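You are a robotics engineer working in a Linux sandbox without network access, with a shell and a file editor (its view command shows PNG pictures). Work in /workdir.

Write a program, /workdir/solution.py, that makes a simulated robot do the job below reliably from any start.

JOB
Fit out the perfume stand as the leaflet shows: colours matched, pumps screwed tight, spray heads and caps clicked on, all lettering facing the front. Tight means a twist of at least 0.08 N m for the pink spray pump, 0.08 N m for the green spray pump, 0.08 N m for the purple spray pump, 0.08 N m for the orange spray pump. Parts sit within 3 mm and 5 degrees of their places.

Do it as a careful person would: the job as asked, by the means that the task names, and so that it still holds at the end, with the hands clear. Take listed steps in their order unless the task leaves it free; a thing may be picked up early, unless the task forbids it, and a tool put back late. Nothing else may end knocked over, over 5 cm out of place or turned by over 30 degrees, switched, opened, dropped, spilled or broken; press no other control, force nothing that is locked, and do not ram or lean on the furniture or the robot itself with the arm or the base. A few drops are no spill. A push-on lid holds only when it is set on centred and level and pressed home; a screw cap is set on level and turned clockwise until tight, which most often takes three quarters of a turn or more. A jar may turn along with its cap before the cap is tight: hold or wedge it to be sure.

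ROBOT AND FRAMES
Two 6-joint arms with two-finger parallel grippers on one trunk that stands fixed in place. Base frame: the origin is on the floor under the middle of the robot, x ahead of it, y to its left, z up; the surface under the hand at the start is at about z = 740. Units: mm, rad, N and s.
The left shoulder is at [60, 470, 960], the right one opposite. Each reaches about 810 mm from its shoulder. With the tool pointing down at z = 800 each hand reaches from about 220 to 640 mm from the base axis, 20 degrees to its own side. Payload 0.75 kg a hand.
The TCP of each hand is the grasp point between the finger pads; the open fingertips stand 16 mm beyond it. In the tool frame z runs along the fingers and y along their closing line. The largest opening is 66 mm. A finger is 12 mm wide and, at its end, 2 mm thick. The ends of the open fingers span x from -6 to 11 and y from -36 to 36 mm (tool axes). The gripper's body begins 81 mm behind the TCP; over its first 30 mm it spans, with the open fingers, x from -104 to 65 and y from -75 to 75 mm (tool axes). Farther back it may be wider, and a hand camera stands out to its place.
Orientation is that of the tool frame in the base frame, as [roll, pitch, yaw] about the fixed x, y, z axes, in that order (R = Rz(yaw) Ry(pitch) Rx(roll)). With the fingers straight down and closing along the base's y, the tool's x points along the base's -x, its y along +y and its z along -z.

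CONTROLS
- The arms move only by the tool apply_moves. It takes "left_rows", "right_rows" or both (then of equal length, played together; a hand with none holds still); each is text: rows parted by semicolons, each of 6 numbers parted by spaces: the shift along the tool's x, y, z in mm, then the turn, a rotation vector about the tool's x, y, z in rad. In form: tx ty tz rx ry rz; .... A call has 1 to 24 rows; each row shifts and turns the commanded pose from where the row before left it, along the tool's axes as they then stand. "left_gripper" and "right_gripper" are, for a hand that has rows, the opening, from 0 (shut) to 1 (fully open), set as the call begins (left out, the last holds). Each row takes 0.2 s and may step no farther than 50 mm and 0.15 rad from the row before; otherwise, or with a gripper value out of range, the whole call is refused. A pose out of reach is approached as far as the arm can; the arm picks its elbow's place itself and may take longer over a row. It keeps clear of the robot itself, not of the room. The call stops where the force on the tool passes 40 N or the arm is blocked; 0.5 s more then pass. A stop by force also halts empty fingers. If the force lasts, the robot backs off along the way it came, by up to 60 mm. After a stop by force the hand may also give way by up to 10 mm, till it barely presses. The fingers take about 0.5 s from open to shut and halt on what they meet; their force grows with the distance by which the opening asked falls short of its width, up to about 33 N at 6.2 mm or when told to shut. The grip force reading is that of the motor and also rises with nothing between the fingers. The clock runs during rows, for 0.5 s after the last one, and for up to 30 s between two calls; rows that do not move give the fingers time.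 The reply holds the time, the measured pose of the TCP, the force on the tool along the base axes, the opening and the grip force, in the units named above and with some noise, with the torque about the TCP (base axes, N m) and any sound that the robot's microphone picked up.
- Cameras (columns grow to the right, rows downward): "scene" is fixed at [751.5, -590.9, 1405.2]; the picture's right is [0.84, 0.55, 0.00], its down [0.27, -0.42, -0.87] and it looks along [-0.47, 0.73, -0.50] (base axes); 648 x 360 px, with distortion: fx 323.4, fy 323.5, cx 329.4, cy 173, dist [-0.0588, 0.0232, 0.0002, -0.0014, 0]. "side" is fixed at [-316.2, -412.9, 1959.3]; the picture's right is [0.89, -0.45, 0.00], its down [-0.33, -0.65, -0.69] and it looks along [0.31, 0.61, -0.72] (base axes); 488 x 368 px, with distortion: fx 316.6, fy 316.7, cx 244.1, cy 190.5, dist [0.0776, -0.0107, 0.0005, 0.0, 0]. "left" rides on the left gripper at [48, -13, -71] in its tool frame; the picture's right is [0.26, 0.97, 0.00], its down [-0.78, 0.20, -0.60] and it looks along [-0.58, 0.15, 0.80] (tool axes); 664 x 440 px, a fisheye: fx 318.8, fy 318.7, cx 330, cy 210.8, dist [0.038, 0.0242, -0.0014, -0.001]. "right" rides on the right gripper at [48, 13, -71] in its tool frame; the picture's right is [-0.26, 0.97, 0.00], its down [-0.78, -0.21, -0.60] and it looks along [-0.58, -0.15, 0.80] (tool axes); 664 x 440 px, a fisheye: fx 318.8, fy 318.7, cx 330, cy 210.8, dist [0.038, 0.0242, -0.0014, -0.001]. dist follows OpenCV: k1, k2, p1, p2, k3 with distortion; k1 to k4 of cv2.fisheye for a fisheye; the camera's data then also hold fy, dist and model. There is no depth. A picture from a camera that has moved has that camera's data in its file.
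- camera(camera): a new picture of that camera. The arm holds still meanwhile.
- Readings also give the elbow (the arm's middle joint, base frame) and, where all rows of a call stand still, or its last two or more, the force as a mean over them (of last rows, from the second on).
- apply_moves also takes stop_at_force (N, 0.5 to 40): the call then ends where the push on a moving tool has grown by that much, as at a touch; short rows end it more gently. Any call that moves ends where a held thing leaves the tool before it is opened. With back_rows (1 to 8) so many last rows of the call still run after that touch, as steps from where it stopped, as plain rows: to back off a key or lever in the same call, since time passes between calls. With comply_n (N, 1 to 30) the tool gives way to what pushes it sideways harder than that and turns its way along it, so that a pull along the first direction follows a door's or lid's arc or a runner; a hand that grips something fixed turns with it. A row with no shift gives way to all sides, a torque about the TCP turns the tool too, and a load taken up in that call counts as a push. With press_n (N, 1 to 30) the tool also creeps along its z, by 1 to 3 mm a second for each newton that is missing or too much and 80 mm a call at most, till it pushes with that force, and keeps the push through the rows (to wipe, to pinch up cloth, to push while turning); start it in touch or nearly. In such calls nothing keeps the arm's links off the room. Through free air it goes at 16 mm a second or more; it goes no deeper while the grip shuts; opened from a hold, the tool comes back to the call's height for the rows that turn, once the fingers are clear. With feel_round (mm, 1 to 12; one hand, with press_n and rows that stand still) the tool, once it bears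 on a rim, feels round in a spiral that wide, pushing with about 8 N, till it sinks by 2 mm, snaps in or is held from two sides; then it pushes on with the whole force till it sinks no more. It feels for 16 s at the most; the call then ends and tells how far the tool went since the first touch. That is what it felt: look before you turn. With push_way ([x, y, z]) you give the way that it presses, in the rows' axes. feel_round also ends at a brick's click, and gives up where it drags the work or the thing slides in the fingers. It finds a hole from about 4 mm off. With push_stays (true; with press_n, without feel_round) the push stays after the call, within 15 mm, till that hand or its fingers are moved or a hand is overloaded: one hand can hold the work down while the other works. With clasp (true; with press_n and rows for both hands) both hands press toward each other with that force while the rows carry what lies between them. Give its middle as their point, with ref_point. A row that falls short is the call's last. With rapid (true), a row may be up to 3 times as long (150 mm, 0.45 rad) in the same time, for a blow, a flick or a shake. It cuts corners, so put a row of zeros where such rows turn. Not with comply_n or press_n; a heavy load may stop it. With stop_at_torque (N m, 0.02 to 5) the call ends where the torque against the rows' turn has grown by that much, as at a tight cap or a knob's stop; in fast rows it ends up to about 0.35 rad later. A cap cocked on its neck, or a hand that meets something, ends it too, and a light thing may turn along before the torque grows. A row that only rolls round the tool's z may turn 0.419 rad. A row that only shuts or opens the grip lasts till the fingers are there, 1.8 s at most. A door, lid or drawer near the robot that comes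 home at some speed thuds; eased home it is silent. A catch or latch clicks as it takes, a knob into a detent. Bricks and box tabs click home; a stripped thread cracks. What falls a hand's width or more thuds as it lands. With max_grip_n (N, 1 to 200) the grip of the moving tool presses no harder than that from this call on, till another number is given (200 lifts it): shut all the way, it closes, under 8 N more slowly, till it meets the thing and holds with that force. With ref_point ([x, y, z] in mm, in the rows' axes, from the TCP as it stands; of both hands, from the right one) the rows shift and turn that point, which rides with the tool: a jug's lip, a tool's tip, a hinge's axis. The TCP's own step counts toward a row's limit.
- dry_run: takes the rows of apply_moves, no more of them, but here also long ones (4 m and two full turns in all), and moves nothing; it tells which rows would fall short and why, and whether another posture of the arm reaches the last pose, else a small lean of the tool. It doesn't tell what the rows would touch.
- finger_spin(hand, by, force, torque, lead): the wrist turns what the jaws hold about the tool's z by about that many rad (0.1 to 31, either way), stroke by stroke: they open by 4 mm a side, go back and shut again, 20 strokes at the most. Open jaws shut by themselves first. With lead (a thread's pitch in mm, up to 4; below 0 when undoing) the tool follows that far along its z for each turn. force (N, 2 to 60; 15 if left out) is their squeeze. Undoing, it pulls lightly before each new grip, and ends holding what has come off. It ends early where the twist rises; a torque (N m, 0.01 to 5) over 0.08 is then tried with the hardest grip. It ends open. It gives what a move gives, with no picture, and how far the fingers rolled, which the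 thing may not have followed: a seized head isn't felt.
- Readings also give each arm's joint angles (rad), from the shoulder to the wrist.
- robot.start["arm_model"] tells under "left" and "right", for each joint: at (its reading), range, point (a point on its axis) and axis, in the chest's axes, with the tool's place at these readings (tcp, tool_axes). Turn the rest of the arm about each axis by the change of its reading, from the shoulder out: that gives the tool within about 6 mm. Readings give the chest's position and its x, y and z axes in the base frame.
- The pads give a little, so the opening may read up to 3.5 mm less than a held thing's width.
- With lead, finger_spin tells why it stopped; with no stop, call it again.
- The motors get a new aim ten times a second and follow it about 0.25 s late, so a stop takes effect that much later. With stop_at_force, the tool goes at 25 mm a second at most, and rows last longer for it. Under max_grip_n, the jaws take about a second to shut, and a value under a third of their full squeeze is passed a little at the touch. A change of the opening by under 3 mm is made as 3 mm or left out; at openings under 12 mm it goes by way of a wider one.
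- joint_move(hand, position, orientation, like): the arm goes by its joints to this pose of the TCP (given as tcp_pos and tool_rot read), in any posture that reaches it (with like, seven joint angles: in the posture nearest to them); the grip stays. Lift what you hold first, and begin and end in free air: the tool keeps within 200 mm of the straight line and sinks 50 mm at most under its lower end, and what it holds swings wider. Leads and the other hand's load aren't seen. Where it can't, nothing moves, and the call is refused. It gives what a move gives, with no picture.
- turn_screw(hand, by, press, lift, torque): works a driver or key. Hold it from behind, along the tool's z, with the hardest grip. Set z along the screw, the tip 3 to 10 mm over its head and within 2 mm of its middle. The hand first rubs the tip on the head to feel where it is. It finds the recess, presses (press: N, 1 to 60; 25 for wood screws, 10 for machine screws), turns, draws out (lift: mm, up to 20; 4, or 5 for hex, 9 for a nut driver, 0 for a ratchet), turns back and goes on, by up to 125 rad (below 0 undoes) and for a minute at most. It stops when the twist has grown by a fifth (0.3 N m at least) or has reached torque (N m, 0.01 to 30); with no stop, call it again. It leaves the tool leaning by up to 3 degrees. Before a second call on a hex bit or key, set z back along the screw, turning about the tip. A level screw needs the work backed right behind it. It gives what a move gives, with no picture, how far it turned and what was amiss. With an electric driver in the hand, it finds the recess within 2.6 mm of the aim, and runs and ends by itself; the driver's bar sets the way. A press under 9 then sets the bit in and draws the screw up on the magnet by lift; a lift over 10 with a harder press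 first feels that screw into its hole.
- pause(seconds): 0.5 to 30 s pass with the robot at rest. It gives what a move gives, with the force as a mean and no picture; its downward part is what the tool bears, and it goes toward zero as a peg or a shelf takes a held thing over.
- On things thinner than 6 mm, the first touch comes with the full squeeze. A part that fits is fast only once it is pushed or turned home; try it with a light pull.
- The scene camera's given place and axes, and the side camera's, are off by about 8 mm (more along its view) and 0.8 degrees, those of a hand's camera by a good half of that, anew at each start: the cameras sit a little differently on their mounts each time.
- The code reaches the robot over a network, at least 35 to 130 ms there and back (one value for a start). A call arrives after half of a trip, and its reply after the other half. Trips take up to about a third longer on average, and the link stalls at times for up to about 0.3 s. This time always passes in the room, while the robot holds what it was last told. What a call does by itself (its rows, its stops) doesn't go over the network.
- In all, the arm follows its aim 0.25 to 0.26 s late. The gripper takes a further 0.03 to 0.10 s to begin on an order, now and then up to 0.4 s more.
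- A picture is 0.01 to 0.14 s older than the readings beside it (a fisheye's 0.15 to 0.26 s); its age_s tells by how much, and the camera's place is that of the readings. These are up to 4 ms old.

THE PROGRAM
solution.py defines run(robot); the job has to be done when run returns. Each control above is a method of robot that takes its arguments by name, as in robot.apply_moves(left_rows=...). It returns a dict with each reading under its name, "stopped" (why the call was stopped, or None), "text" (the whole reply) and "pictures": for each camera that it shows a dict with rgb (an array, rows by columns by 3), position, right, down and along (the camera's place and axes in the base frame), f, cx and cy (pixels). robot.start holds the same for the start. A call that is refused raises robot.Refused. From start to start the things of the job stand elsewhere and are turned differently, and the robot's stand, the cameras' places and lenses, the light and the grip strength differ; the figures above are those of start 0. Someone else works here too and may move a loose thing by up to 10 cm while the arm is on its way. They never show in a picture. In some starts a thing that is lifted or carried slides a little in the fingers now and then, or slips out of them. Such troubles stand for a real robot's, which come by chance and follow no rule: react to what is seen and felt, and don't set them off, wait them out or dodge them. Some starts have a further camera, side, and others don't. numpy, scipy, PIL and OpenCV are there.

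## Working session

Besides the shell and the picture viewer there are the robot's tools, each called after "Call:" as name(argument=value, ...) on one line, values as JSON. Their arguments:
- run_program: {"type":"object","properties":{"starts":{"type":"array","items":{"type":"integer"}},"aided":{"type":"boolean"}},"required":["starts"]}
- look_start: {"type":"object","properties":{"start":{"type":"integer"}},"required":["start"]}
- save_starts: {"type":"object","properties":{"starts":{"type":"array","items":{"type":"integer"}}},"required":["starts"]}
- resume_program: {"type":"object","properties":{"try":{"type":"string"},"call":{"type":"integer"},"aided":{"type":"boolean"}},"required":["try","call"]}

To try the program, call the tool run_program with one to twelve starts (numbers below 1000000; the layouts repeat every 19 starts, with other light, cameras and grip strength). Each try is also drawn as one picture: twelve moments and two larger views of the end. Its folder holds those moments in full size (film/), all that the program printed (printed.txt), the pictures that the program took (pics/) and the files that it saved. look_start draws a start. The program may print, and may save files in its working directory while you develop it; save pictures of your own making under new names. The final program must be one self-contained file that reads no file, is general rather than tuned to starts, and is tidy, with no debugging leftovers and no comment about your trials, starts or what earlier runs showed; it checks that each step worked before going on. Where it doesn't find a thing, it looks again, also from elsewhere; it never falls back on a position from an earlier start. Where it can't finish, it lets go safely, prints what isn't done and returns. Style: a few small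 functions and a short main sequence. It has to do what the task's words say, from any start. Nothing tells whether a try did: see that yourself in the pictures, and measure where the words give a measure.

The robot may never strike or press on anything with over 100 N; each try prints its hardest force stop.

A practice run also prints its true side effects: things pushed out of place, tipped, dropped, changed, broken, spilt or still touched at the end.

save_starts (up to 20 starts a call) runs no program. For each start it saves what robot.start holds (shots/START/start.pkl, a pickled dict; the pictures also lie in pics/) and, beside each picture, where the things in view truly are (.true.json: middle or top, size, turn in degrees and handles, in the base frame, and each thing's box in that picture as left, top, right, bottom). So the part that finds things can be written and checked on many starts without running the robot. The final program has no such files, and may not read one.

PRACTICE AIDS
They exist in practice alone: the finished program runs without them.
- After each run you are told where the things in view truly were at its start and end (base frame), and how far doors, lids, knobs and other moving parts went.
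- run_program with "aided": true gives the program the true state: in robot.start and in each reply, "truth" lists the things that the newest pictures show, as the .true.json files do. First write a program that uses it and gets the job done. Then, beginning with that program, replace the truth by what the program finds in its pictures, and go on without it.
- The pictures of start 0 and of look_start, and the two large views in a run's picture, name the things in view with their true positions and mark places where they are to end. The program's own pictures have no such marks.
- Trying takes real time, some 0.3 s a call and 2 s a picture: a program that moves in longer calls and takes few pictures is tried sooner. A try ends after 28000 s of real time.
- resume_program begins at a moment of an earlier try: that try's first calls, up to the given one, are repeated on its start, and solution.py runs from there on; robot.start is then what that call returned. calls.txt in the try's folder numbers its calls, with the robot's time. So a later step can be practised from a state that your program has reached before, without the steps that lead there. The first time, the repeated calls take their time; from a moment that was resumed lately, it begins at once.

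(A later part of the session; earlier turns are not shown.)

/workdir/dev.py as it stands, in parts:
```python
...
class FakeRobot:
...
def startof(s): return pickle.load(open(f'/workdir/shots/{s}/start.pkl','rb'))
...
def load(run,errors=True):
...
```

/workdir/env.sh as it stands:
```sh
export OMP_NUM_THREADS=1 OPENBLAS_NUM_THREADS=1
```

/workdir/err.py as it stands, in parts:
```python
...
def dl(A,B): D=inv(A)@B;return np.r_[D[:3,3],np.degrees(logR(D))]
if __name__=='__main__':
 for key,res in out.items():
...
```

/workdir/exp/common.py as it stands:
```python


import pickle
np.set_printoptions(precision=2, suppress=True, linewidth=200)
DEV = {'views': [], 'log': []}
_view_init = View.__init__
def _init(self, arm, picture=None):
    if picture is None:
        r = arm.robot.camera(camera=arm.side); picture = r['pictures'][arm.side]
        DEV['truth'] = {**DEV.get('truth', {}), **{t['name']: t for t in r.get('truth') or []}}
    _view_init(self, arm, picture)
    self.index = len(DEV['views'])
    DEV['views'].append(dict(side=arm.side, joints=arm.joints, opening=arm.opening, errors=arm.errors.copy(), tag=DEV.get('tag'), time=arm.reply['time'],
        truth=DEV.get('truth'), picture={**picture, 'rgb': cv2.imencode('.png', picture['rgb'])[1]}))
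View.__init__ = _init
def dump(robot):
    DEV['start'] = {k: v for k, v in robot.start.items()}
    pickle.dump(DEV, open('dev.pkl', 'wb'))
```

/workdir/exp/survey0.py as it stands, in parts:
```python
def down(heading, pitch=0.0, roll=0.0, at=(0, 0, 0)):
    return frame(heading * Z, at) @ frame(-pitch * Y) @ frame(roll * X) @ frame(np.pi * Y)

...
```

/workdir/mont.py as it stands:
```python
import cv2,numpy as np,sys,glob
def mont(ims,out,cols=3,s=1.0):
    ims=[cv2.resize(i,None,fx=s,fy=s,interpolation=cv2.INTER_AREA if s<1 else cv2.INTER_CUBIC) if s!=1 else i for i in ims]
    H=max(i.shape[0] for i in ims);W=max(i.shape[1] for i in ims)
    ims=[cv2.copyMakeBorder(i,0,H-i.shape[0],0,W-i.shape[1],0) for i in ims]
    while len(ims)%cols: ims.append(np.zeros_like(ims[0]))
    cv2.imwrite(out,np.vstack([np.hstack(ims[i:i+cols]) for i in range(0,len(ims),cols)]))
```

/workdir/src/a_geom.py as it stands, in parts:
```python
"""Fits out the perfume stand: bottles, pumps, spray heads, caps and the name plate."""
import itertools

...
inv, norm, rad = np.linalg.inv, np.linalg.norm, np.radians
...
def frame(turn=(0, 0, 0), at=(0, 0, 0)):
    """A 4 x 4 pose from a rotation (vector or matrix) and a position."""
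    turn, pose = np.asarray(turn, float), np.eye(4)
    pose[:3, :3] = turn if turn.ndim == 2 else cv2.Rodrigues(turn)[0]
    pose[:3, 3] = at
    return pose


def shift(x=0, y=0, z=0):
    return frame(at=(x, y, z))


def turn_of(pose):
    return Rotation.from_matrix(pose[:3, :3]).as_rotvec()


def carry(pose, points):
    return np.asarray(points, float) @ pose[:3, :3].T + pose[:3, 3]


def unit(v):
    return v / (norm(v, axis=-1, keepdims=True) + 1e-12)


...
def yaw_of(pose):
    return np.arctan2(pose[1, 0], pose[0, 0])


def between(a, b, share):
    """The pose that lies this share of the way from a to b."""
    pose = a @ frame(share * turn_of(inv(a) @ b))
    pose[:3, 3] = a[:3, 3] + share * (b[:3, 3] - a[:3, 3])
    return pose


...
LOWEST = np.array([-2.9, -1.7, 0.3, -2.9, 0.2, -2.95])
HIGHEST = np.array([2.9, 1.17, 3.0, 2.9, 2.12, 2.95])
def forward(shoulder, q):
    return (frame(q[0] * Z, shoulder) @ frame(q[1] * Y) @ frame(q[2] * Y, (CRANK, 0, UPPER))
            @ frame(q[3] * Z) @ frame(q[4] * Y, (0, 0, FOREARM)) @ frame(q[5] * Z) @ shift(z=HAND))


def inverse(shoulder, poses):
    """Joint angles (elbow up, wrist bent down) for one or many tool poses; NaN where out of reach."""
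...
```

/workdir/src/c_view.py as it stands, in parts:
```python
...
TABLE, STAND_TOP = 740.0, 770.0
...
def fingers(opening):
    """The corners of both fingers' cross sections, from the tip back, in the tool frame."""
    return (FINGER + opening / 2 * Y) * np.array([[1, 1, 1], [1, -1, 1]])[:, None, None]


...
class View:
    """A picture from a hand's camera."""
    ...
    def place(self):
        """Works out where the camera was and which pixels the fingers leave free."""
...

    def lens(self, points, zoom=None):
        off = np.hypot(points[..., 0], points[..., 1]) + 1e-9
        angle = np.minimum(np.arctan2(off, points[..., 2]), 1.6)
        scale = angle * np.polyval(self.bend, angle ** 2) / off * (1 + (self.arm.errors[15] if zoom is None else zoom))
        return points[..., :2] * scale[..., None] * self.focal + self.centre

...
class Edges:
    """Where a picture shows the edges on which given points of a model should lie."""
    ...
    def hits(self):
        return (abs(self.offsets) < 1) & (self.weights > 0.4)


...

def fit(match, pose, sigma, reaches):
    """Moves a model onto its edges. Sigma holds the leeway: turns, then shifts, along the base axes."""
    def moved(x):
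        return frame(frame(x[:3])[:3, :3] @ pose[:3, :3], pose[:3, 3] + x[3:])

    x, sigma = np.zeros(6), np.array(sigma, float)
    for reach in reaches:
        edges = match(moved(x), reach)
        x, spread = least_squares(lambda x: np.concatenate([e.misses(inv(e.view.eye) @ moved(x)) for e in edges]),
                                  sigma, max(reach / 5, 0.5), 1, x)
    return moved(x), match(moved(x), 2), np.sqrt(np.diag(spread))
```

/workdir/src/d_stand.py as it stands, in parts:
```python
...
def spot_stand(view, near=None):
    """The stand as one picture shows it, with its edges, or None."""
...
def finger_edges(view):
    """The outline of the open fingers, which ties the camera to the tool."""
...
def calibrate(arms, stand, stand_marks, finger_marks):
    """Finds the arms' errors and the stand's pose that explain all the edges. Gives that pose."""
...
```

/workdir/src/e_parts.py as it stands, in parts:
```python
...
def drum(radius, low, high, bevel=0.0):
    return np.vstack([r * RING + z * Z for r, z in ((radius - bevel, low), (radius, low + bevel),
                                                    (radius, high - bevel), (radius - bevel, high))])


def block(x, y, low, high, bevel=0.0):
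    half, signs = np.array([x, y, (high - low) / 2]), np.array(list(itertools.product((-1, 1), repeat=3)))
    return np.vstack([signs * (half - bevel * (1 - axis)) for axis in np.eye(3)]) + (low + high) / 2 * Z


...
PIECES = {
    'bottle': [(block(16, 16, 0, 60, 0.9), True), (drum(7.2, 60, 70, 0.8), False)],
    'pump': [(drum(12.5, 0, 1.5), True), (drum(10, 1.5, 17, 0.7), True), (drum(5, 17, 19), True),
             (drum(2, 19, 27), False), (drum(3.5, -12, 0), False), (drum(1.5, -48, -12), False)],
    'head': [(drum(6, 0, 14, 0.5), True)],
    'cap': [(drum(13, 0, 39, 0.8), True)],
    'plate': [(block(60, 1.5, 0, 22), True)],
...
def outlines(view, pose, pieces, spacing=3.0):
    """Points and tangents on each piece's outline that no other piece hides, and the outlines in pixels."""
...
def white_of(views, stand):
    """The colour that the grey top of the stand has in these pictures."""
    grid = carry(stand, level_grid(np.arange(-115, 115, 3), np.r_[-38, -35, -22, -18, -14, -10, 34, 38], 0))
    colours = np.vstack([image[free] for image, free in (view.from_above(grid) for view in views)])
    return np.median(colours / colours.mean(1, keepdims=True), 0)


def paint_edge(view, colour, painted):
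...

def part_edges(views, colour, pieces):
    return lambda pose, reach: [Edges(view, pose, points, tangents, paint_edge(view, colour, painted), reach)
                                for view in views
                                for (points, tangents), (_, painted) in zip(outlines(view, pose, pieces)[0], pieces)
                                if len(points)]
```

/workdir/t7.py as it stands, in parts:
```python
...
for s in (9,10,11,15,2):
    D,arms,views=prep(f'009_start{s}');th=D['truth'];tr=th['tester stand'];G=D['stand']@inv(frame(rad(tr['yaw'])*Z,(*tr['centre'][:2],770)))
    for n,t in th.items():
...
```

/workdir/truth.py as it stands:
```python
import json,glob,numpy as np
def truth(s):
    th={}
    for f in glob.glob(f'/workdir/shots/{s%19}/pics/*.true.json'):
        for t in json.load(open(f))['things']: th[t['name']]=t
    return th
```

```bash
cd /workdir; . env.sh; cat > src/b_arm.py <<'E'


# ---------------------------------------------------------------- one arm

OPEN = 66.0
FRICTION = np.array([3.0, 18.5, 8.0, 4.0, 4.5, 4.0]) / 1000
STIFFNESS = np.array([43, 265, 227, 78, 37, 10.4]) * 1000
STILL = '0 0 0 0 0 0'


class Trouble(Exception):
    """A step did not work out."""


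def within_limits(q, margin=0.0):
    return ((q > LOWEST + margin) & (q < HIGHEST - margin)).all(-1)


def read_pose(reply, side):
    return frame(Rotation.from_euler('xyz', reply[side + '_tool_rot']).as_matrix(), reply[side + '_tcp_pos'])


def joint_path(stops):
    """Joint angles, one set for each row, that lead through the stops."""
    path = []
    for start, end in zip(stops, stops[1:]):
        count = int(np.ceil(max(abs(end - start) / [0.07, 0.06, 0.08, 0.12, 0.12, 0.13]) - 1e-6))
        path += [start + (end - start) * (i + 1) / count for i in range(count)]
    return np.array(path or stops[-1:])


class Arm:
    """Moves a hand in true coordinates. Its errors are those of the joints, the base, the camera and the lens."""

    def __init__(self, robot, side):
        start = robot.start
        self.robot, self.side, self.sign = robot, side, 1 if side == 'left' else -1
        self.shoulder = np.add(start['chest position'], start['arm_model'][side]['point'][1])
        picture = start['pictures'][side]
        axes = Rotation.from_matrix(np.column_stack([picture[k] for k in ('right', 'down', 'along')]))
        self.drawn_mount = inv(read_pose(start, side)) @ frame(axes.as_matrix(), picture['position'])
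        self.errors, self.white = np.zeros(16), np.ones(3)
        self.note(start)
        self.aim, self.slack = self.joints, np.zeros(6)

    def note(self, reply):
        self.reply = reply
        self.joints = inverse(self.shoulder, read_pose(reply, self.side))
        self.opening = reply[self.side + '_opening']

    def tool(self, joints=None, errors=None):
        errors = self.errors if errors is None else errors
        return forward(self.shoulder + errors[6:9], (self.joints if joints is None else joints) + errors[:6])

    def mount(self, errors=None):
        errors = self.errors if errors is None else errors
        return self.drawn_mount @ frame(errors[12:15], errors[9:12])

    def solve(self, poses):
        return inverse(self.shoulder + self.errors[6:9], poses) - self.errors[:6]

    def reaches(self, poses, margin=0.0):
        return within_limits(self.solve(poses), margin)

    def lag(self, joints):
        """How far each joint's aim must lead it to overcome friction, and the sag under gravity."""
        spread = (norm(carry(self.tool(joints), -100 * Z)[:2] - self.shoulder[:2]) - 450) / 100
        shoulder = np.eye(6)[1] * spread / 1000
        return FRICTION + 3.4 * shoulder, -4.5 * shoulder

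    def preload(self, joints, force):
        """How far each joint's aim must lead it for the fingertips to push down with this force."""
        heights = [carry(self.tool(joints + 1e-4 * nudge), 10 * Z)[2] for nudge in np.eye(7, 6)]
        return force * (heights[6] - np.array(heights[:6])) / 1e-4 / STIFFNESS

    def send(self, aims, rest=0, **options):
        """Sets the joints' aims one after the other, as rows."""
        pose, rows = forward(self.shoulder, self.aim), []
        for self.aim in aims:
            goal = forward(self.shoulder, self.aim)
            count = int(max(norm(goal[:3, 3] - pose[:3, 3]) / 48, norm(turn_of(inv(pose) @ goal)) / 0.145)) + 1
            for left in range(count, 0, -1):
                step = inv(pose) @ between(pose, goal, 1 / left)
                rows.append(' '.join('%.5f' % v for v in (*step[:3, 3], *turn_of(step))))
                pose = pose @ step
        rows += [STILL] * rest
        for first in range(0, len(rows), 24):
            self.note(self.robot.apply_moves(**{self.side + '_rows': ';'.join(rows[first:first + 24])}, **options))
            if self.reply['stopped']:
                self.aim, self.slack = self.joints, np.zeros(6)
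                break
        return self.reply['stopped']

    def follow(self, path, rest=0, **options):
        """Runs through joint angles in free air, leading each joint by its friction."""
        begin = last = self.joints
        slack, aims = self.slack, []
        for q in path:
            moves = abs(q - last) > 0.0008
            slack, last = np.where(moves, np.sign(q - last), slack), np.where(moves, q, last)
            band, sag = self.lag(q)
            aims.append(last + sag + slack * band)
        if self.send(aims, rest, **options):
            raise Trouble('the %s arm was stopped on its way' % self.side)
        stuck = abs(self.joints - begin) < 0.002
        self.slack = np.where(stuck, np.clip(slack + (last - self.joints) / band, -1, 1), slack)
        self.aim = self.joints + sag + self.slack * band

    def straight(self, goal, step):
        here = self.tool()
        count = int(max(norm(goal[:3, 3] - here[:3, 3]) / step, norm(turn_of(inv(here) @ goal)) / 0.1)) + 1
        path = self.solve(np.array([between(here, goal, (i + 1) / count) for i in range(count)]))
        if not within_limits(path, -0.06).all():
            raise Trouble('the %s hand cannot reach there' % self.side)
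        return path

    def line(self, goal, step=15.0, **options):
        self.follow(self.straight(goal, step), **options)

    def settle(self, goal, tolerance=0.5, tries=4):
        """Corrects the tool's pose until it reads as wanted, but for a little in height."""
        for _ in range(tries):
            miss = self.tool()[:3, 3] - goal[:3, 3]
            if norm(miss * [1, 1, 0.5]) < tolerance and norm(turn_of(inv(goal) @ self.tool())) < tolerance / 50:
                return
            self.line(goal)

    def push(self, goal, force, step=3.0, **options):
        """Goes towards a pose, ending with a downward force. Gives the height that is left."""
        path = self.straight(goal, step)
        band, sag = self.lag(path[-1])
        self.slack = np.sign(self.solve(shift(z=-2) @ goal) - path[-1]) * [0, 1, 1, 0, 1, 0]
        aims = list(path + sag + self.slack * band)
        aims += [aims[-1] + self.preload(path[-1], share * force) for share in np.linspace(0, 1, int(force / 4) + 2)[1:]]
        self.send(aims, 1, **options)
        return self.tool()[2, 3] - goal[2, 3]

    def relax(self):
        """Takes the load off the joints without moving them."""
        self.slack = np.zeros(6)
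        self.send(np.linspace(self.aim, self.joints + self.lag(self.joints)[1], 3)[1:])

    def grip(self, width, rest=3, **options):
        self.send([], rest, **{self.side + '_gripper': min(width / OPEN, 1)}, **options)
E
python - <<'E'
import re
s=open('src/e_parts.py').read()
s=s.replace("""    'bottle': [(block(16, 16, 0, 60, 0.9), True), (drum(7.2, 60, 70, 0.8), False)],
    'pump': [(drum(12.5, 0, 1.5), True), (drum(10, 1.5, 17, 0.7), True), (drum(5, 17, 19), True),
             (drum(2, 19, 27), False), (drum(3.5, -12, 0), False), (drum(1.5, -48, -12), False)],
    'head': [(drum(6, 0, 14, 0.5), True)],
    'cap': [(drum(13, 0, 39, 0.8), True)],""","""    'bottle': [(block(15.9, 15.9, 0, 58.2, 1.3), True), (drum(7.5, 58.2, 70, 0.8), False)],
    'pump': [(drum(12.3, 0, 2), True), (drum(9.6, 2, 14.8, 0.7), True), (drum(5, 14.8, 17.8), True),
             (drum(1.9, 17.8, 27, 0.3), False), (drum(3.2, -11, 0), False), (drum(1.5, -48, -11), False)],
    'head': [(drum(6.2, 0, 14.2, 0.5), True)],
    'cap': [(drum(13.1, 0, 39.4, 0.6), True)],""")
s=s[:s.index('def part_edges')]+'''def part_edges(views, colour, pieces):
    return lambda pose, reach: [Edges(view, pose, points, tangents, paint_edge(view, colour, painted), reach)
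                                for view in views
                                for (points, tangents), (_, painted) in zip(outlines(view, pose, pieces)[0], pieces)
                                if len(points)]


class Part:
    """A loose part. Its pose is None until it has been seen."""

    def __init__(self, kind, colour):
        self.kind, self.colour, self.name = kind, colour, '%s %s' % (colour, kind)
        self.pieces, self.pose, self.fitted = PIECES[kind], None, False
        self.corners = np.vstack([corners for corners, _ in self.pieces])

    def solids(self):
        return [] if self.pose is None else [carry(self.pose, corners) for corners, _ in self.pieces]

    def middle(self):
        return carry(self.pose, self.pieces[0][0].mean(0))
'''
open('src/e_parts.py','w').write(s)
s=open('src/c_view.py').read()
s=s.replace('''def fit(match, pose, sigma, reaches):
    """Moves a model onto its edges. Sigma holds the leeway: turns, then shifts, along the base axes."""
    def moved(x):
        return frame(frame(x[:3])[:3, :3] @ pose[:3, :3], pose[:3, 3] + x[3:])
''','''def fit(match, pose, sigma, reaches, axes=None):
    """Moves a model onto its edges. Sigma holds the leeway: turns, then shifts, along the axes of a given pose."""
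    axes = shift(*pose[:3, 3]) if axes is None else axes

    def moved(x):
        return axes @ frame(x[:3], x[3:]) @ inv(axes) @ pose
''')
s=s.replace('''    def lens(self''','''    def paint(self, mask, solids, value, grow=0):
        """Draws convex solids into a mask."""
        for corners in solids:
            seen = carry(inv(self.eye), corners)
            if (seen[:, 2] > 0.2 * norm(seen, axis=1)).all():
                hull = cv2.convexHull((self.lens(seen) * 8).round().astype(np.int32))
                cv2.fillConvexPoly(mask, hull, value, shift=3)
                if grow:
                    cv2.polylines(mask, [hull], True, value, 2 * grow, shift=3)
        return mask

    def past(self, solids):
        """This view without the pixels that the solids cover."""
        view = copy.copy(self)
        view.free = self.paint(self.free.copy(), solids, 0, 3)
        return view

    def lens(self''')
open('src/c_view.py','w').write(s)
s=open('src/a_geom.py').read()
s=s.replace("import itertools","import copy\nimport itertools")
open('src/a_geom.py','w').write(s)
E
cat > src/g_plan.py <<'E'


# ---------------------------------------------------------------- room to move, and the choice of grasps

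CELL, MAP_CORNER, MAP_SIZE = 2.0, np.array([-100, -900]), (550, 900)
BASE_PLATE = block(140, 800, TABLE, 845) + 45 * X
PAD = 2.0
BODY = np.array([(x, y, z) for z, xs, ys in (
    (-81, np.linspace(-104, 65, 9), np.linspace(-75, 75, 8)), (-111, (-104, 65), np.linspace(-75, 75, 8)),
    (-150, (-60, 0, 60), (-60, 0, 60)), (-200, (-50, 0, 50), (-50, 0, 50)), (-60, (30, 50, 70), (-30, 0, 30)))
    for x in xs for y in ys])

# Where each kind is held: height on the part, depth beyond the tool point, width, spare room a side, force.
Hold = collections.namedtuple('Hold', 'height depth width spare force')
HOLDS = {'bottle': Hold(46, 5, 32, 6, 25), 'pump': Hold(9, 10, 19.2, 7, 25), 'head': Hold(8.5, 10, 12.4, 5, 25),
         'cap': Hold(26, 5, 26, 4, 20), 'plate': Hold(17, 10.5, 3, 4, 25)}


def cells(points):
    return (np.asarray(points)[..., :2] - MAP_CORNER) / CELL


def finger_points(opening):
    """Points all over both fingers, in the tool frame."""
    corners = fingers(opening)
    shares = np.array([0, 0.08, 0.17, 0.3, 0.45, 0.65, 0.85])[:, None, None, None]
    sections = np.concatenate([corners[:, 0] + shares * (corners[:, 1] - corners[:, 0]), corners[:, 1:].swapaxes(0, 1)])
    weights = np.array([[(1 - a) * (1 - b), (1 - a) * b, a * (1 - b), a * b] for a in np.linspace(0, 1, 4) for b in (0, 0.5, 1)])
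    return (weights @ sections).reshape(-1, 3)


class Room:
    """Height maps of the things on the table, widened by margins."""

    def __init__(self, floor, solids):
        heights = floor.copy()
        for corners in sorted(solids, key=lambda corners: corners[:, 2].max()):
            hull = cv2.convexHull((cells(corners)[:, ::-1] * 8).round().astype(np.int32))
            cv2.fillConvexPoly(heights, hull, float(corners[:, 2].max()), shift=3)
        heights = np.maximum(heights, floor)
        self.tight, self.easy, self.wide = (cv2.dilate(heights, cv2.getStructuringElement(cv2.MORPH_ELLIPSE, (n, n)))
                                            for n in (3, 7, 15))

    @staticmethod
    def gap(heights, poses, points):
        """For each pose, how far its points stay above a height map."""
        spots = points @ poses[..., :3, :3].swapaxes(-1, -2) + poses[..., None, :3, 3]
        i, j = np.moveaxis(np.clip(cells(spots) + 0.5, 0, np.subtract(MAP_SIZE, 1)).astype(int), -1, 0)
        return (spots[..., 2] - heights[i, j]).min(-1)

    def headroom(self, poses, opening, load=None):
        """How far the hand and its load could sink and still travel safely."""
        points = np.vstack([finger_points(opening)[::2], BODY] + ([] if load is None else [load]))
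        return self.gap(self.wide, poses, points) - 15


def route(arm, goal, room, opening, load=None):
    """A joint path to a pose that keeps clear of everything, by rising and pulling in if need be."""
    ends = np.array([arm.tool(), goal])
    inward = unit((arm.shoulder - ends[:, :3, 3]) * [1, 1, 0])
    least = min(room.headroom(ends, opening, load).min(), 0) - 1
    for rise, pull in ((0, 0), (25, 0), (25, 25), (60, 25), (60, 70), (110, 50), (110, 120), (160, 100), (160, 200)):
        turns = ends.copy()
        turns[:, :3, 3] += rise * Z + pull * inward
        stops = np.vstack([arm.joints, arm.solve(turns), arm.solve(goal)])
        if within_limits(stops[1:], -0.08).all():
            path = joint_path(stops)
            steps = np.vstack([np.linspace(a, b, 3)[1:] for a, b in zip([arm.joints, *path], path)])
            if room.headroom(np.array([arm.tool(q) for q in steps]), opening, load).min() >= least:
                return path
    raise Trouble('the %s hand finds no free way' % arm.side)


def grasps_of(kind):
    """Tool poses in the part's frame: from above and leaning about the closing line."""
    hold = HOLDS[kind]
    spins = np.arange(0, 360, {'bottle': 90, 'plate': 180}.get(kind, 15))
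    leans = np.r_[0, np.outer([5, 10, 15, 20, 30, 40, 50, 60, 75, 90, 105], [1, -1]).ravel()]
    return np.array([frame(rad(spin) * Z, hold.height * Z) @ frame(rad(180 + lean) * Y) @ shift(-PAD, 0, -hold.depth)
                     for spin in spins for lean in leans])


def hand_costs(arms, tools, room, opening, load_depth=0.0):
    """For each arm and tool pose, how awkward it is to come down to it. Infinite where that cannot be done."""
    costs = np.full((len(arms), len(tools)), np.inf)
    usable = np.flatnonzero((abs(tools[:, 2, 1]) < 0.14) & (tools[:, 2, 2] < -0.35))
    usable = usable[np.any([arm.reaches(tools[usable], 0.03) for arm in arms], 0)]
    if not len(usable):
        return costs
    tools, tips = tools[usable], finger_points(opening)
    free = (room.gap(room.tight, tools, tips) > 0.5) & (room.gap(room.wide, tools, BODY) > 4)
    cost = 3 * np.arccos(-tools[:, 2, 2].clip(-1, 1)) + 4 * abs(tools[:, 2, 1]) + 1.5 * (room.gap(room.easy, tools, tips) < 0.5)
    hovers = tools.copy()
    hovers[:, 2, 3] += np.maximum(load_depth - room.headroom(tools, opening), 55)
    for row, arm in zip(costs, arms):
        joints = np.array([arm.solve(tools), arm.solve(hovers)])
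        margins = np.minimum(joints - LOWEST, HIGHEST - joints).min(0)
        strain = (np.clip(1 - margins / 0.35, 0, 1) ** 2).sum(1) + 0.1 * abs(joints[0, :, 5])
        row[usable] = np.where(free & (margins > 0.03).all(1), cost + 2 * strain, np.inf)
    return costs


def first_leg(costs, start, goals, rests):
    """The hand and grasp (as an index) and the pose to carry a part to: a goal, else a rest on the way to one."""
    poses, table = [pose for pose, _ in goals], np.array([costs(pose) + extra for pose, extra in goals])
    here, rest_table, best = costs(start), None, (np.inf, None, None)
    for _ in range(4):
        i, grasp = np.unravel_index(np.argmin(table + here), table.shape)
        if table[i, grasp] + here[grasp] < best[0]:
            best = table[i, grasp] + here[grasp], grasp, poses[i]
        if best[0] < 9 or not rests:
            break
        rest_table = np.array([costs(pose) for pose in rests]) if rest_table is None else rest_table
        poses, table = rests, rest_table + (rest_table + table.min(0)).min(1, keepdims=True) + 4
    if best[1] is None:
        raise Trouble('no hand can take it there')
    return best[1:]
E
sed -i 's/^import copy/import collections\nimport copy/' src/a_geom.py
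python - <<'E'
from dev import *
a=Arm(FakeRobot(startof(0)),'left')
exec(open('exp/survey0.py').read())
for x,y,p,h in ((230,420,0,0),(230,330,0,0),(240,380,0,-20),(400,400,15,0),(230,220,0,0),(400,220,15,0),(230,60,0,0),(370,60,15,-15),(300,470,0,0),(330,470,0,0)):
    print(x,y,a.solve(down(rad(h),rad(p),0,(x,y,1000))))
print(finger_points(20).shape,BODY.shape)
E
```

```text
230 420 [-0.28 -0.6   2.31  0.    1.43 -0.28]
230 330 [-0.69 -0.44  2.2   0.    1.38 -0.69]
240 380 [-0.46 -0.51  2.25  0.    1.4  -0.11]
400 400 [-0.24 -0.18  1.99  0.07  1.07 -0.26]
230 220 [-0.97 -0.16  1.96  0.    1.35 -0.97]
400 220 [-0.71  0.09  1.68  0.18  1.18 -0.77]
230 60 [-1.18  0.3   1.37  0.    1.47 -1.18]
370 60 [-0.99  0.41  1.22  0.18  1.32 -0.76]
300 470 [ 0.   -0.37  2.15 -0.    1.36  0.  ]
330 470 [ 0.   -0.27  2.06 -0.    1.35  0.  ]
(264, 3) (115, 3)
```

```bash
cd /workdir; . env.sh; python - <<'E'
from dev import *
D,arms,views=load('009_start9',False)
out=[]
for v,d in zip(views,D['views']):
    p=d['picture'];ax=np.column_stack([p[k] for k in ('right','down','along')]);E=frame(Rotation.from_matrix(ax).as_matrix(),p['position'])
    M=inv(v.eye)@E;out.append(np.r_[E[:3,3]-v.eye[:3,3],turn_of(M)*1000,p['age_s']])
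out=np.array(out);print(out[[0,1,2,5,6,7,15,16,30,31]]);print(out.std(0));print({k:v for k,v in p.items() if k!='rgb'})
E
```

```text
[[ 0.29 -0.48 -0.2   0.33  1.    0.4   0.18]
 [ 0.15 -0.59 -0.76 -0.36  0.    1.13  0.17]
 [ 0.58 -0.19 -0.58 -0.82  0.09  1.57  0.19]
 [ 0.03 -0.4   0.05 -0.83 -0.1   0.91  0.19]
 [ 0.49 -0.98  0.09 -0.35  0.68  0.66  0.2 ]
 [ 0.13  0.1  -0.7  -0.94  0.49  1.18  0.2 ]
 [-0.36  0.15  0.28 -1.53  0.61 -0.08  0.24]
 [ 0.07  0.15  0.23 -0.13 -0.03 -0.49  0.25]
 [ 0.09  0.42 -0.3  -0.26  1.16  0.53  0.19]
 [ 0.43 -0.64 -0.64 -1.26  1.42  1.79  0.2 ]]
[0.47 0.52 0.4  0.62 0.77 0.94 0.03]
{'position': array([ 317.9, -199.5,  914.2]), 'right': array([0.52, 0.85, 0.09]), 'down': array([ 0.28, -0.27,  0.92]), 'along': array([ 0.81, -0.46, -0.38]), 'f': 318.8, 'cx': 330.0, 'cy': 210.8, 'fy': 318.7, 'dist': array([ 0.04,  0.02, -0.  , -0.  ]), 'model': 'fisheye', 'age_s': 0.249}
```

```bash
cd /workdir; . env.sh; python - <<'E'
from dev import *
from scipy.optimize import least_squares as ls
for run in ('009_start9','009_start15'):
  D,arms,views=load(run,False)
  for h in arms:
    pr=[]
    for v,d in zip(views,D['views']):
        if v.arm.side!=h: continue
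        p=d['picture'];ax=np.column_stack([p[k] for k in ('right','down','along')]);pr.append((v.arm.tool(v.joints),frame(Rotation.from_matrix(ax).as_matrix(),p['position'])))
    def res(x):
        o=[]
        for T,E in pr:
            M=shift(*x[:3])@T@arms[h].drawn_mount@frame(x[6:]/1000,x[3:6]);o.append(np.r_[E[:3,3]-M[:3,3],turn_of(inv(M)@E)*300])
        return np.array(o)
    r=ls(lambda x:res(x).ravel(),np.zeros(9));print(run,h,r.x,res(r.x).std(0),abs(res(r.x)).max(0))
print(repr(p['right'].tolist()))
E
```

```text
009_start9 left [ 1.08 -0.14  0.25  0.2  -1.1  -0.21 -0.57  0.41  1.23] [0.18 0.14 0.16 0.18 0.24 0.15] [0.45 0.33 0.33 0.43 0.52 0.35]
009_start9 right [-0.24  0.94 -0.09 -0.71  0.44  0.05 -1.06  0.24 -0.31] [0.16 0.14 0.17 0.16 0.22 0.18] [0.28 0.33 0.5  0.39 0.56 0.36]
009_start15 left [-0.25  0.98  0.52 -1.2  -0.41  0.35  0.52 -0.61 -0.15] [0.15 0.13 0.19 0.21 0.27 0.25] [0.29 0.26 0.59 0.54 0.57 0.54]
009_start15 right [-0.77 -0.59 -0.02  0.76  0.44  0.4   0.18  0.06 -0.27] [0.14 0.17 0.13 0.27 0.31 0.17] [0.3  0.42 0.35 0.79 0.6  0.31]
[0.4342, 0.8936, 0.1142]
```

```bash
cd /workdir; . env.sh; cat > src/h_bench.py <<'E'


# ---------------------------------------------------------------- the bench: moving about and looking

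def down(heading=0.0, pitch=0.0, roll=0.0, at=(0, 0, 0)):
    """A pose with the fingers down and the camera looking along the heading."""
    return frame(heading * Z, at) @ frame(-pitch * Y) @ frame(roll * X) @ frame(np.pi * Y)


def gaze(point, distance, heading, pitch, roll=0.0):
    """A tool pose from which the camera sees a point clear of the fingers."""
    return down(heading, pitch, roll, point) @ shift(0.24 * distance - 48, 0, 71 - distance)


class Bench:
    """The arms and all that is known about the things on the table."""

    def __init__(self, robot):
        self.arms = [Arm(robot, side) for side in ('left', 'right')]
        self.parts = {(kind, colour): Part(kind, colour) for kind in ('bottle', 'pump', 'head', 'cap') for colour in COLOURS}
        self.parts['plate', 'gold'] = Part('plate', 'gold')
        self.stand, self.fixtures, self.views = None, [BASE_PLATE], []
        self.floor = np.full(MAP_SIZE, TABLE + 100, np.float32)
        self.out, self.held, self.hold = set(self.arms), None, None

    def solids(self, *without):
        return [solid for part in self.parts.values() if part not in without for solid in part.solids()]

    def room(self, *without):
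        stand = [] if self.stand is None else [carry(self.stand, block(120, 42.5, -30, 0))]
        return Room(self.floor, self.fixtures + stand + self.solids(self.held, *without))

    def load(self):
        return None if self.held is None else carry(self.hold, self.held.corners[::5])

    def park(self, arm):
        if arm in self.out:
            arm.follow(route(arm, down(at=(290, 500 * arm.sign, 1020)), self.room(), arm.opening, self.load()))
            self.out.remove(arm)

    def move(self, arm, goal, opening=None, rest=0):
        """Takes a hand to a pose, with the other one out of its way."""
        for other in self.out - {arm}:
            self.park(other)
        self.out.add(arm)
        path = route(arm, goal, self.room(), max(arm.opening, opening or 0), self.load())
        last = path[-2] if len(path) > 1 else arm.joints
        path = [*path[:-1], (last + 3 * path[-1]) / 4, path[-1]]
        arm.follow(path, rest, **({} if opening is None else {arm.side + '_gripper': opening / OPEN}))

    def look(self, arm, poses):
        """A picture from the first of these poses that the hand can safely take, or None."""
        poses, room = np.array(poses), self.room()
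        opening = OPEN if self.held is None else arm.opening
        for pose in poses[arm.reaches(poses, 0.04) & (room.headroom(poses, opening, self.load()) > 0)][:4]:
            try:
                self.move(arm, pose, OPEN if self.held is None else None, rest=2)
            except NoWay:
                continue
            return View(arm)

    def look_along(self, arm, tool):
        """Two pictures of the place that a tool pose aims at, from its left and its right."""
        views = [self.look(arm, [shift(z=up) @ tool @ shift(-ahead, side * aside, -back) for back in (55, 75, 100, 130, 170)
                                 for aside, ahead, up in ((28, 15, 0), (28, 0, 20), (10, 30, 10), (10, -10, 0), (0, 0, 40))])
                 for side in (1, -1)]
        return [view for view in views if view]


def circle_stand(bench, arm):
    """Pictures of the stand from many sides."""
    centre = bench.stand[:3, 3]
    bearing = np.arctan2(*(centre - arm.shoulder)[1::-1])
    outward = np.array([np.sin(bearing), -np.cos(bearing), 0])
    for turn, pitch, roll, distance in ((0, 0, 0, 290), (60, 0, 0, 230), (100, 0, 20, 250), (45, 30, 0, 270),
                                        (0, 35, 0, 300), (-45, 25, 0, 260), (-100, 0, -20, 250), (-60, 0, 0, 230)):
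        view = bench.look(arm, [frame(rad(lean) * outward, centre) @ gaze((0, 0, 0), distance + more, bearing + rad(turn), rad(pitch), rad(roll))
                                for more in (0, 30, 60) for lean in range(0, 40, 5)])
        if view:
            yield view


OVERVIEW = ((230, 400, 0, 0), (390, 390, 12, 10), (390, 220, 12, 0), (230, 230, 0, 0), (230, 60, 0, 0), (360, 50, 12, -15))


def overview(bench, arm, height=1000):
    """Pictures of this arm's half of the table."""
    views = [bench.look(arm, [down(rad(heading) * arm.sign, rad(pitch), 0, (x, y * arm.sign, height))])
             for x, y, pitch, heading in OVERVIEW]
    return [view for view in views if view]


def survey(bench):
    """Finds the stand and calibrates both arms on it."""
    for height in (1000, 1060):
        bench.views = [view for arm in bench.arms for view in overview(bench, arm, height)]
        sightings = [found for found in map(spot_stand, bench.views) if found]
        if sightings:
            break
    else:
        raise Trouble('the stand is not to be seen')
    bench.stand, (rim, _) = max(sightings, key=lambda found: found[1][1].hits().sum())
    stand_marks = [edges for _, marks in sightings for edges in marks]
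    finger_marks = [finger_edges(view) for view in bench.views]
    bench.stand = calibrate(bench.arms, bench.stand, stand_marks, finger_marks)
    for arm in bench.arms[::-1]:
        for view in circle_stand(bench, arm):
            bench.views.append(view)
            found = spot_stand(view, bench.stand) or spot_stand(view)
            stand_marks += found[1] if found else []
        bench.stand = calibrate(bench.arms, bench.stand, stand_marks, finger_marks)
    for view in bench.views:
        view.place()
    for arm in bench.arms:
        arm.white = white_of([view for view in bench.views if view.arm is arm], bench.stand)
E
python - <<'E'
s=open('src/b_arm.py').read()
s=s.replace('''def within_limits''','''class NoWay(Trouble):
    """No free path was found, and nothing has moved."""


def within_limits''')
open('src/b_arm.py','w').write(s)
s=open('src/g_plan.py').read()
s=s.replace("raise Trouble('the %s hand finds","raise NoWay('the %s hand finds")
open('src/g_plan.py','w').write(s)
E
cat > exp/e3.py <<'E'


def run(robot):
    bench = Bench(robot)
    DEV['truth'] = {t['name']: t for t in robot.start['truth']}
    try:
        DEV['tag'] = 'survey'
        survey(bench)
        DEV['errors'] = [a.errors for a in bench.arms]; DEV['stand'] = bench.stand
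        print(bench.stand[:3, 3], np.degrees(yaw_of(bench.stand)).round(1), len(bench.views))
    finally:
        dump(robot)
E
cat > fake.py <<'E'
# kinematic stand-in for the robot, for offline checks of the motion code
from dev import *
class Sim:
    def __init__(s,st):
        s.start=st;s.pose={h:read_pose(st,h) for h in('left','right')};s.op={h:66. for h in s.pose};s.calls=0;s.rows=0
    def reply(s):
        r={'stopped':None,'time':0,'text':''}
        for h,P in s.pose.items(): r[h+'_tcp_pos']=P[:3,3];r[h+'_tool_rot']=Rotation.from_matrix(P[:3,:3]).as_euler('xyz');r[h+'_opening']=s.op[h]
        return r
    def apply_moves(s,**k):
        s.calls+=1
        for h in s.pose:
            if h+'_rows' in k:
                for row in k[h+'_rows'].split(';'):
                    v=np.array(row.split(),float);assert norm(v[:3])<=50 and norm(v[3:])<=.15;s.pose[h]=s.pose[h]@frame(v[3:],v[:3]);s.rows+=1
                if h+'_gripper' in k: s.op[h]=k[h+'_gripper']*66
        return s.reply()
    def camera(s,camera): return {'pictures':s.start['pictures']}
if __name__=='__main__':
    FRICTION[:]=0
    for n in range(19):
        r=Sim(startof(n));b=Bench(r);tr=truth(n)['tester stand'];t=time.time()
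        vs=[len(overview(b,a)) for a in b.arms];b.stand=frame(rad(tr['yaw'])*Z,(*tr['centre'][:2],770))
        print(n,vs,[len(list(circle_stand(b,a))) for a in b.arms[::-1]],r.calls,r.rows,round(time.time()-t,1),[read_pose(r.start,h)[:3,3].round() for h in r.pose])
E
timeout 500 python fake.py
```

```text
0 [6, 6] [8, 8] 31 389 0.7 [array([361., 211., 986.]), array([ 341.,  -95., 1009.])]
1 [6, 6] [6, 8] 29 354 0.6 [array([400., 254., 996.]), array([ 350.,  -56., 1017.])]
2 [6, 6] [6, 8] 29 351 0.6 [array([ 277.,   87., 1071.]), array([ 313., -164., 1057.])]
3 [6, 6] [8, 8] 31 379 0.7 [array([353.,  30., 983.]), array([ 326., -309., 1008.])]
4 [6, 6] [8, 8] 32 401 0.7 [array([353.,  23., 959.]), array([ 385., -401., 1080.])]
5 [6, 6] [8, 8] 31 378 0.7 [array([ 281.,   72., 1051.]), array([ 321., -149., 1041.])]
6 [6, 6] [8, 8] 31 396 0.7 [array([352.,  39., 960.]), array([ 310., -333., 1004.])]
7 [6, 6] [8, 8] 31 377 0.7 [array([ 344.,   84., 1034.]), array([ 265., -117., 1082.])]
8 [6, 6] [8, 8] 31 385 0.7 [array([383., 169., 990.]), array([ 262., -124., 1078.])]
9 [6, 6] [8, 8] 31 372 0.7 [array([ 268.,  112., 1069.]), array([ 317., -159., 1063.])]
10 [6, 6] [8, 8] 31 380 0.7 [array([380., 174., 985.]), array([ 355., -221., 1068.])]
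11 [6, 6] [6, 8] 29 348 0.6 [array([385., 162., 962.]), array([ 277.,  -84., 1076.])]
12 [6, 6] [8, 8] 31 366 0.7 [array([ 290.,   15., 1036.]), array([ 411., -404., 1061.])]
13 [6, 6] [8, 8] 31 375 0.7 [array([ 267.,  115., 1066.]), array([ 278.,  -83., 1051.])]
14 [6, 6] [8, 8] 31 375 0.7 [array([349.,  54., 959.]), array([ 340., -242., 1071.])]
15 [6, 6] [6, 8] 29 348 0.6 [array([ 364.,  204., 1043.]), array([ 331., -125., 1057.])]
16 [6, 6] [8, 8] 32 391 0.7 [array([354.,  16., 959.]), array([ 436., -416., 1051.])]
17 [6, 6] [8, 8] 31 396 0.7 [array([ 398.,  223., 1024.]), array([ 331., -126., 1034.])]
18 [6, 6] [8, 8] 32 374 0.7 [array([ 291.,    2., 1050.]), array([ 363., -386., 1030.])]<string>:191: RuntimeWarning: divide by zero encountered in divide
```

```bash
cd /workdir; cat src/*.py exp/common.py exp/e3.py > solution.py
```

```text
(no output)
```

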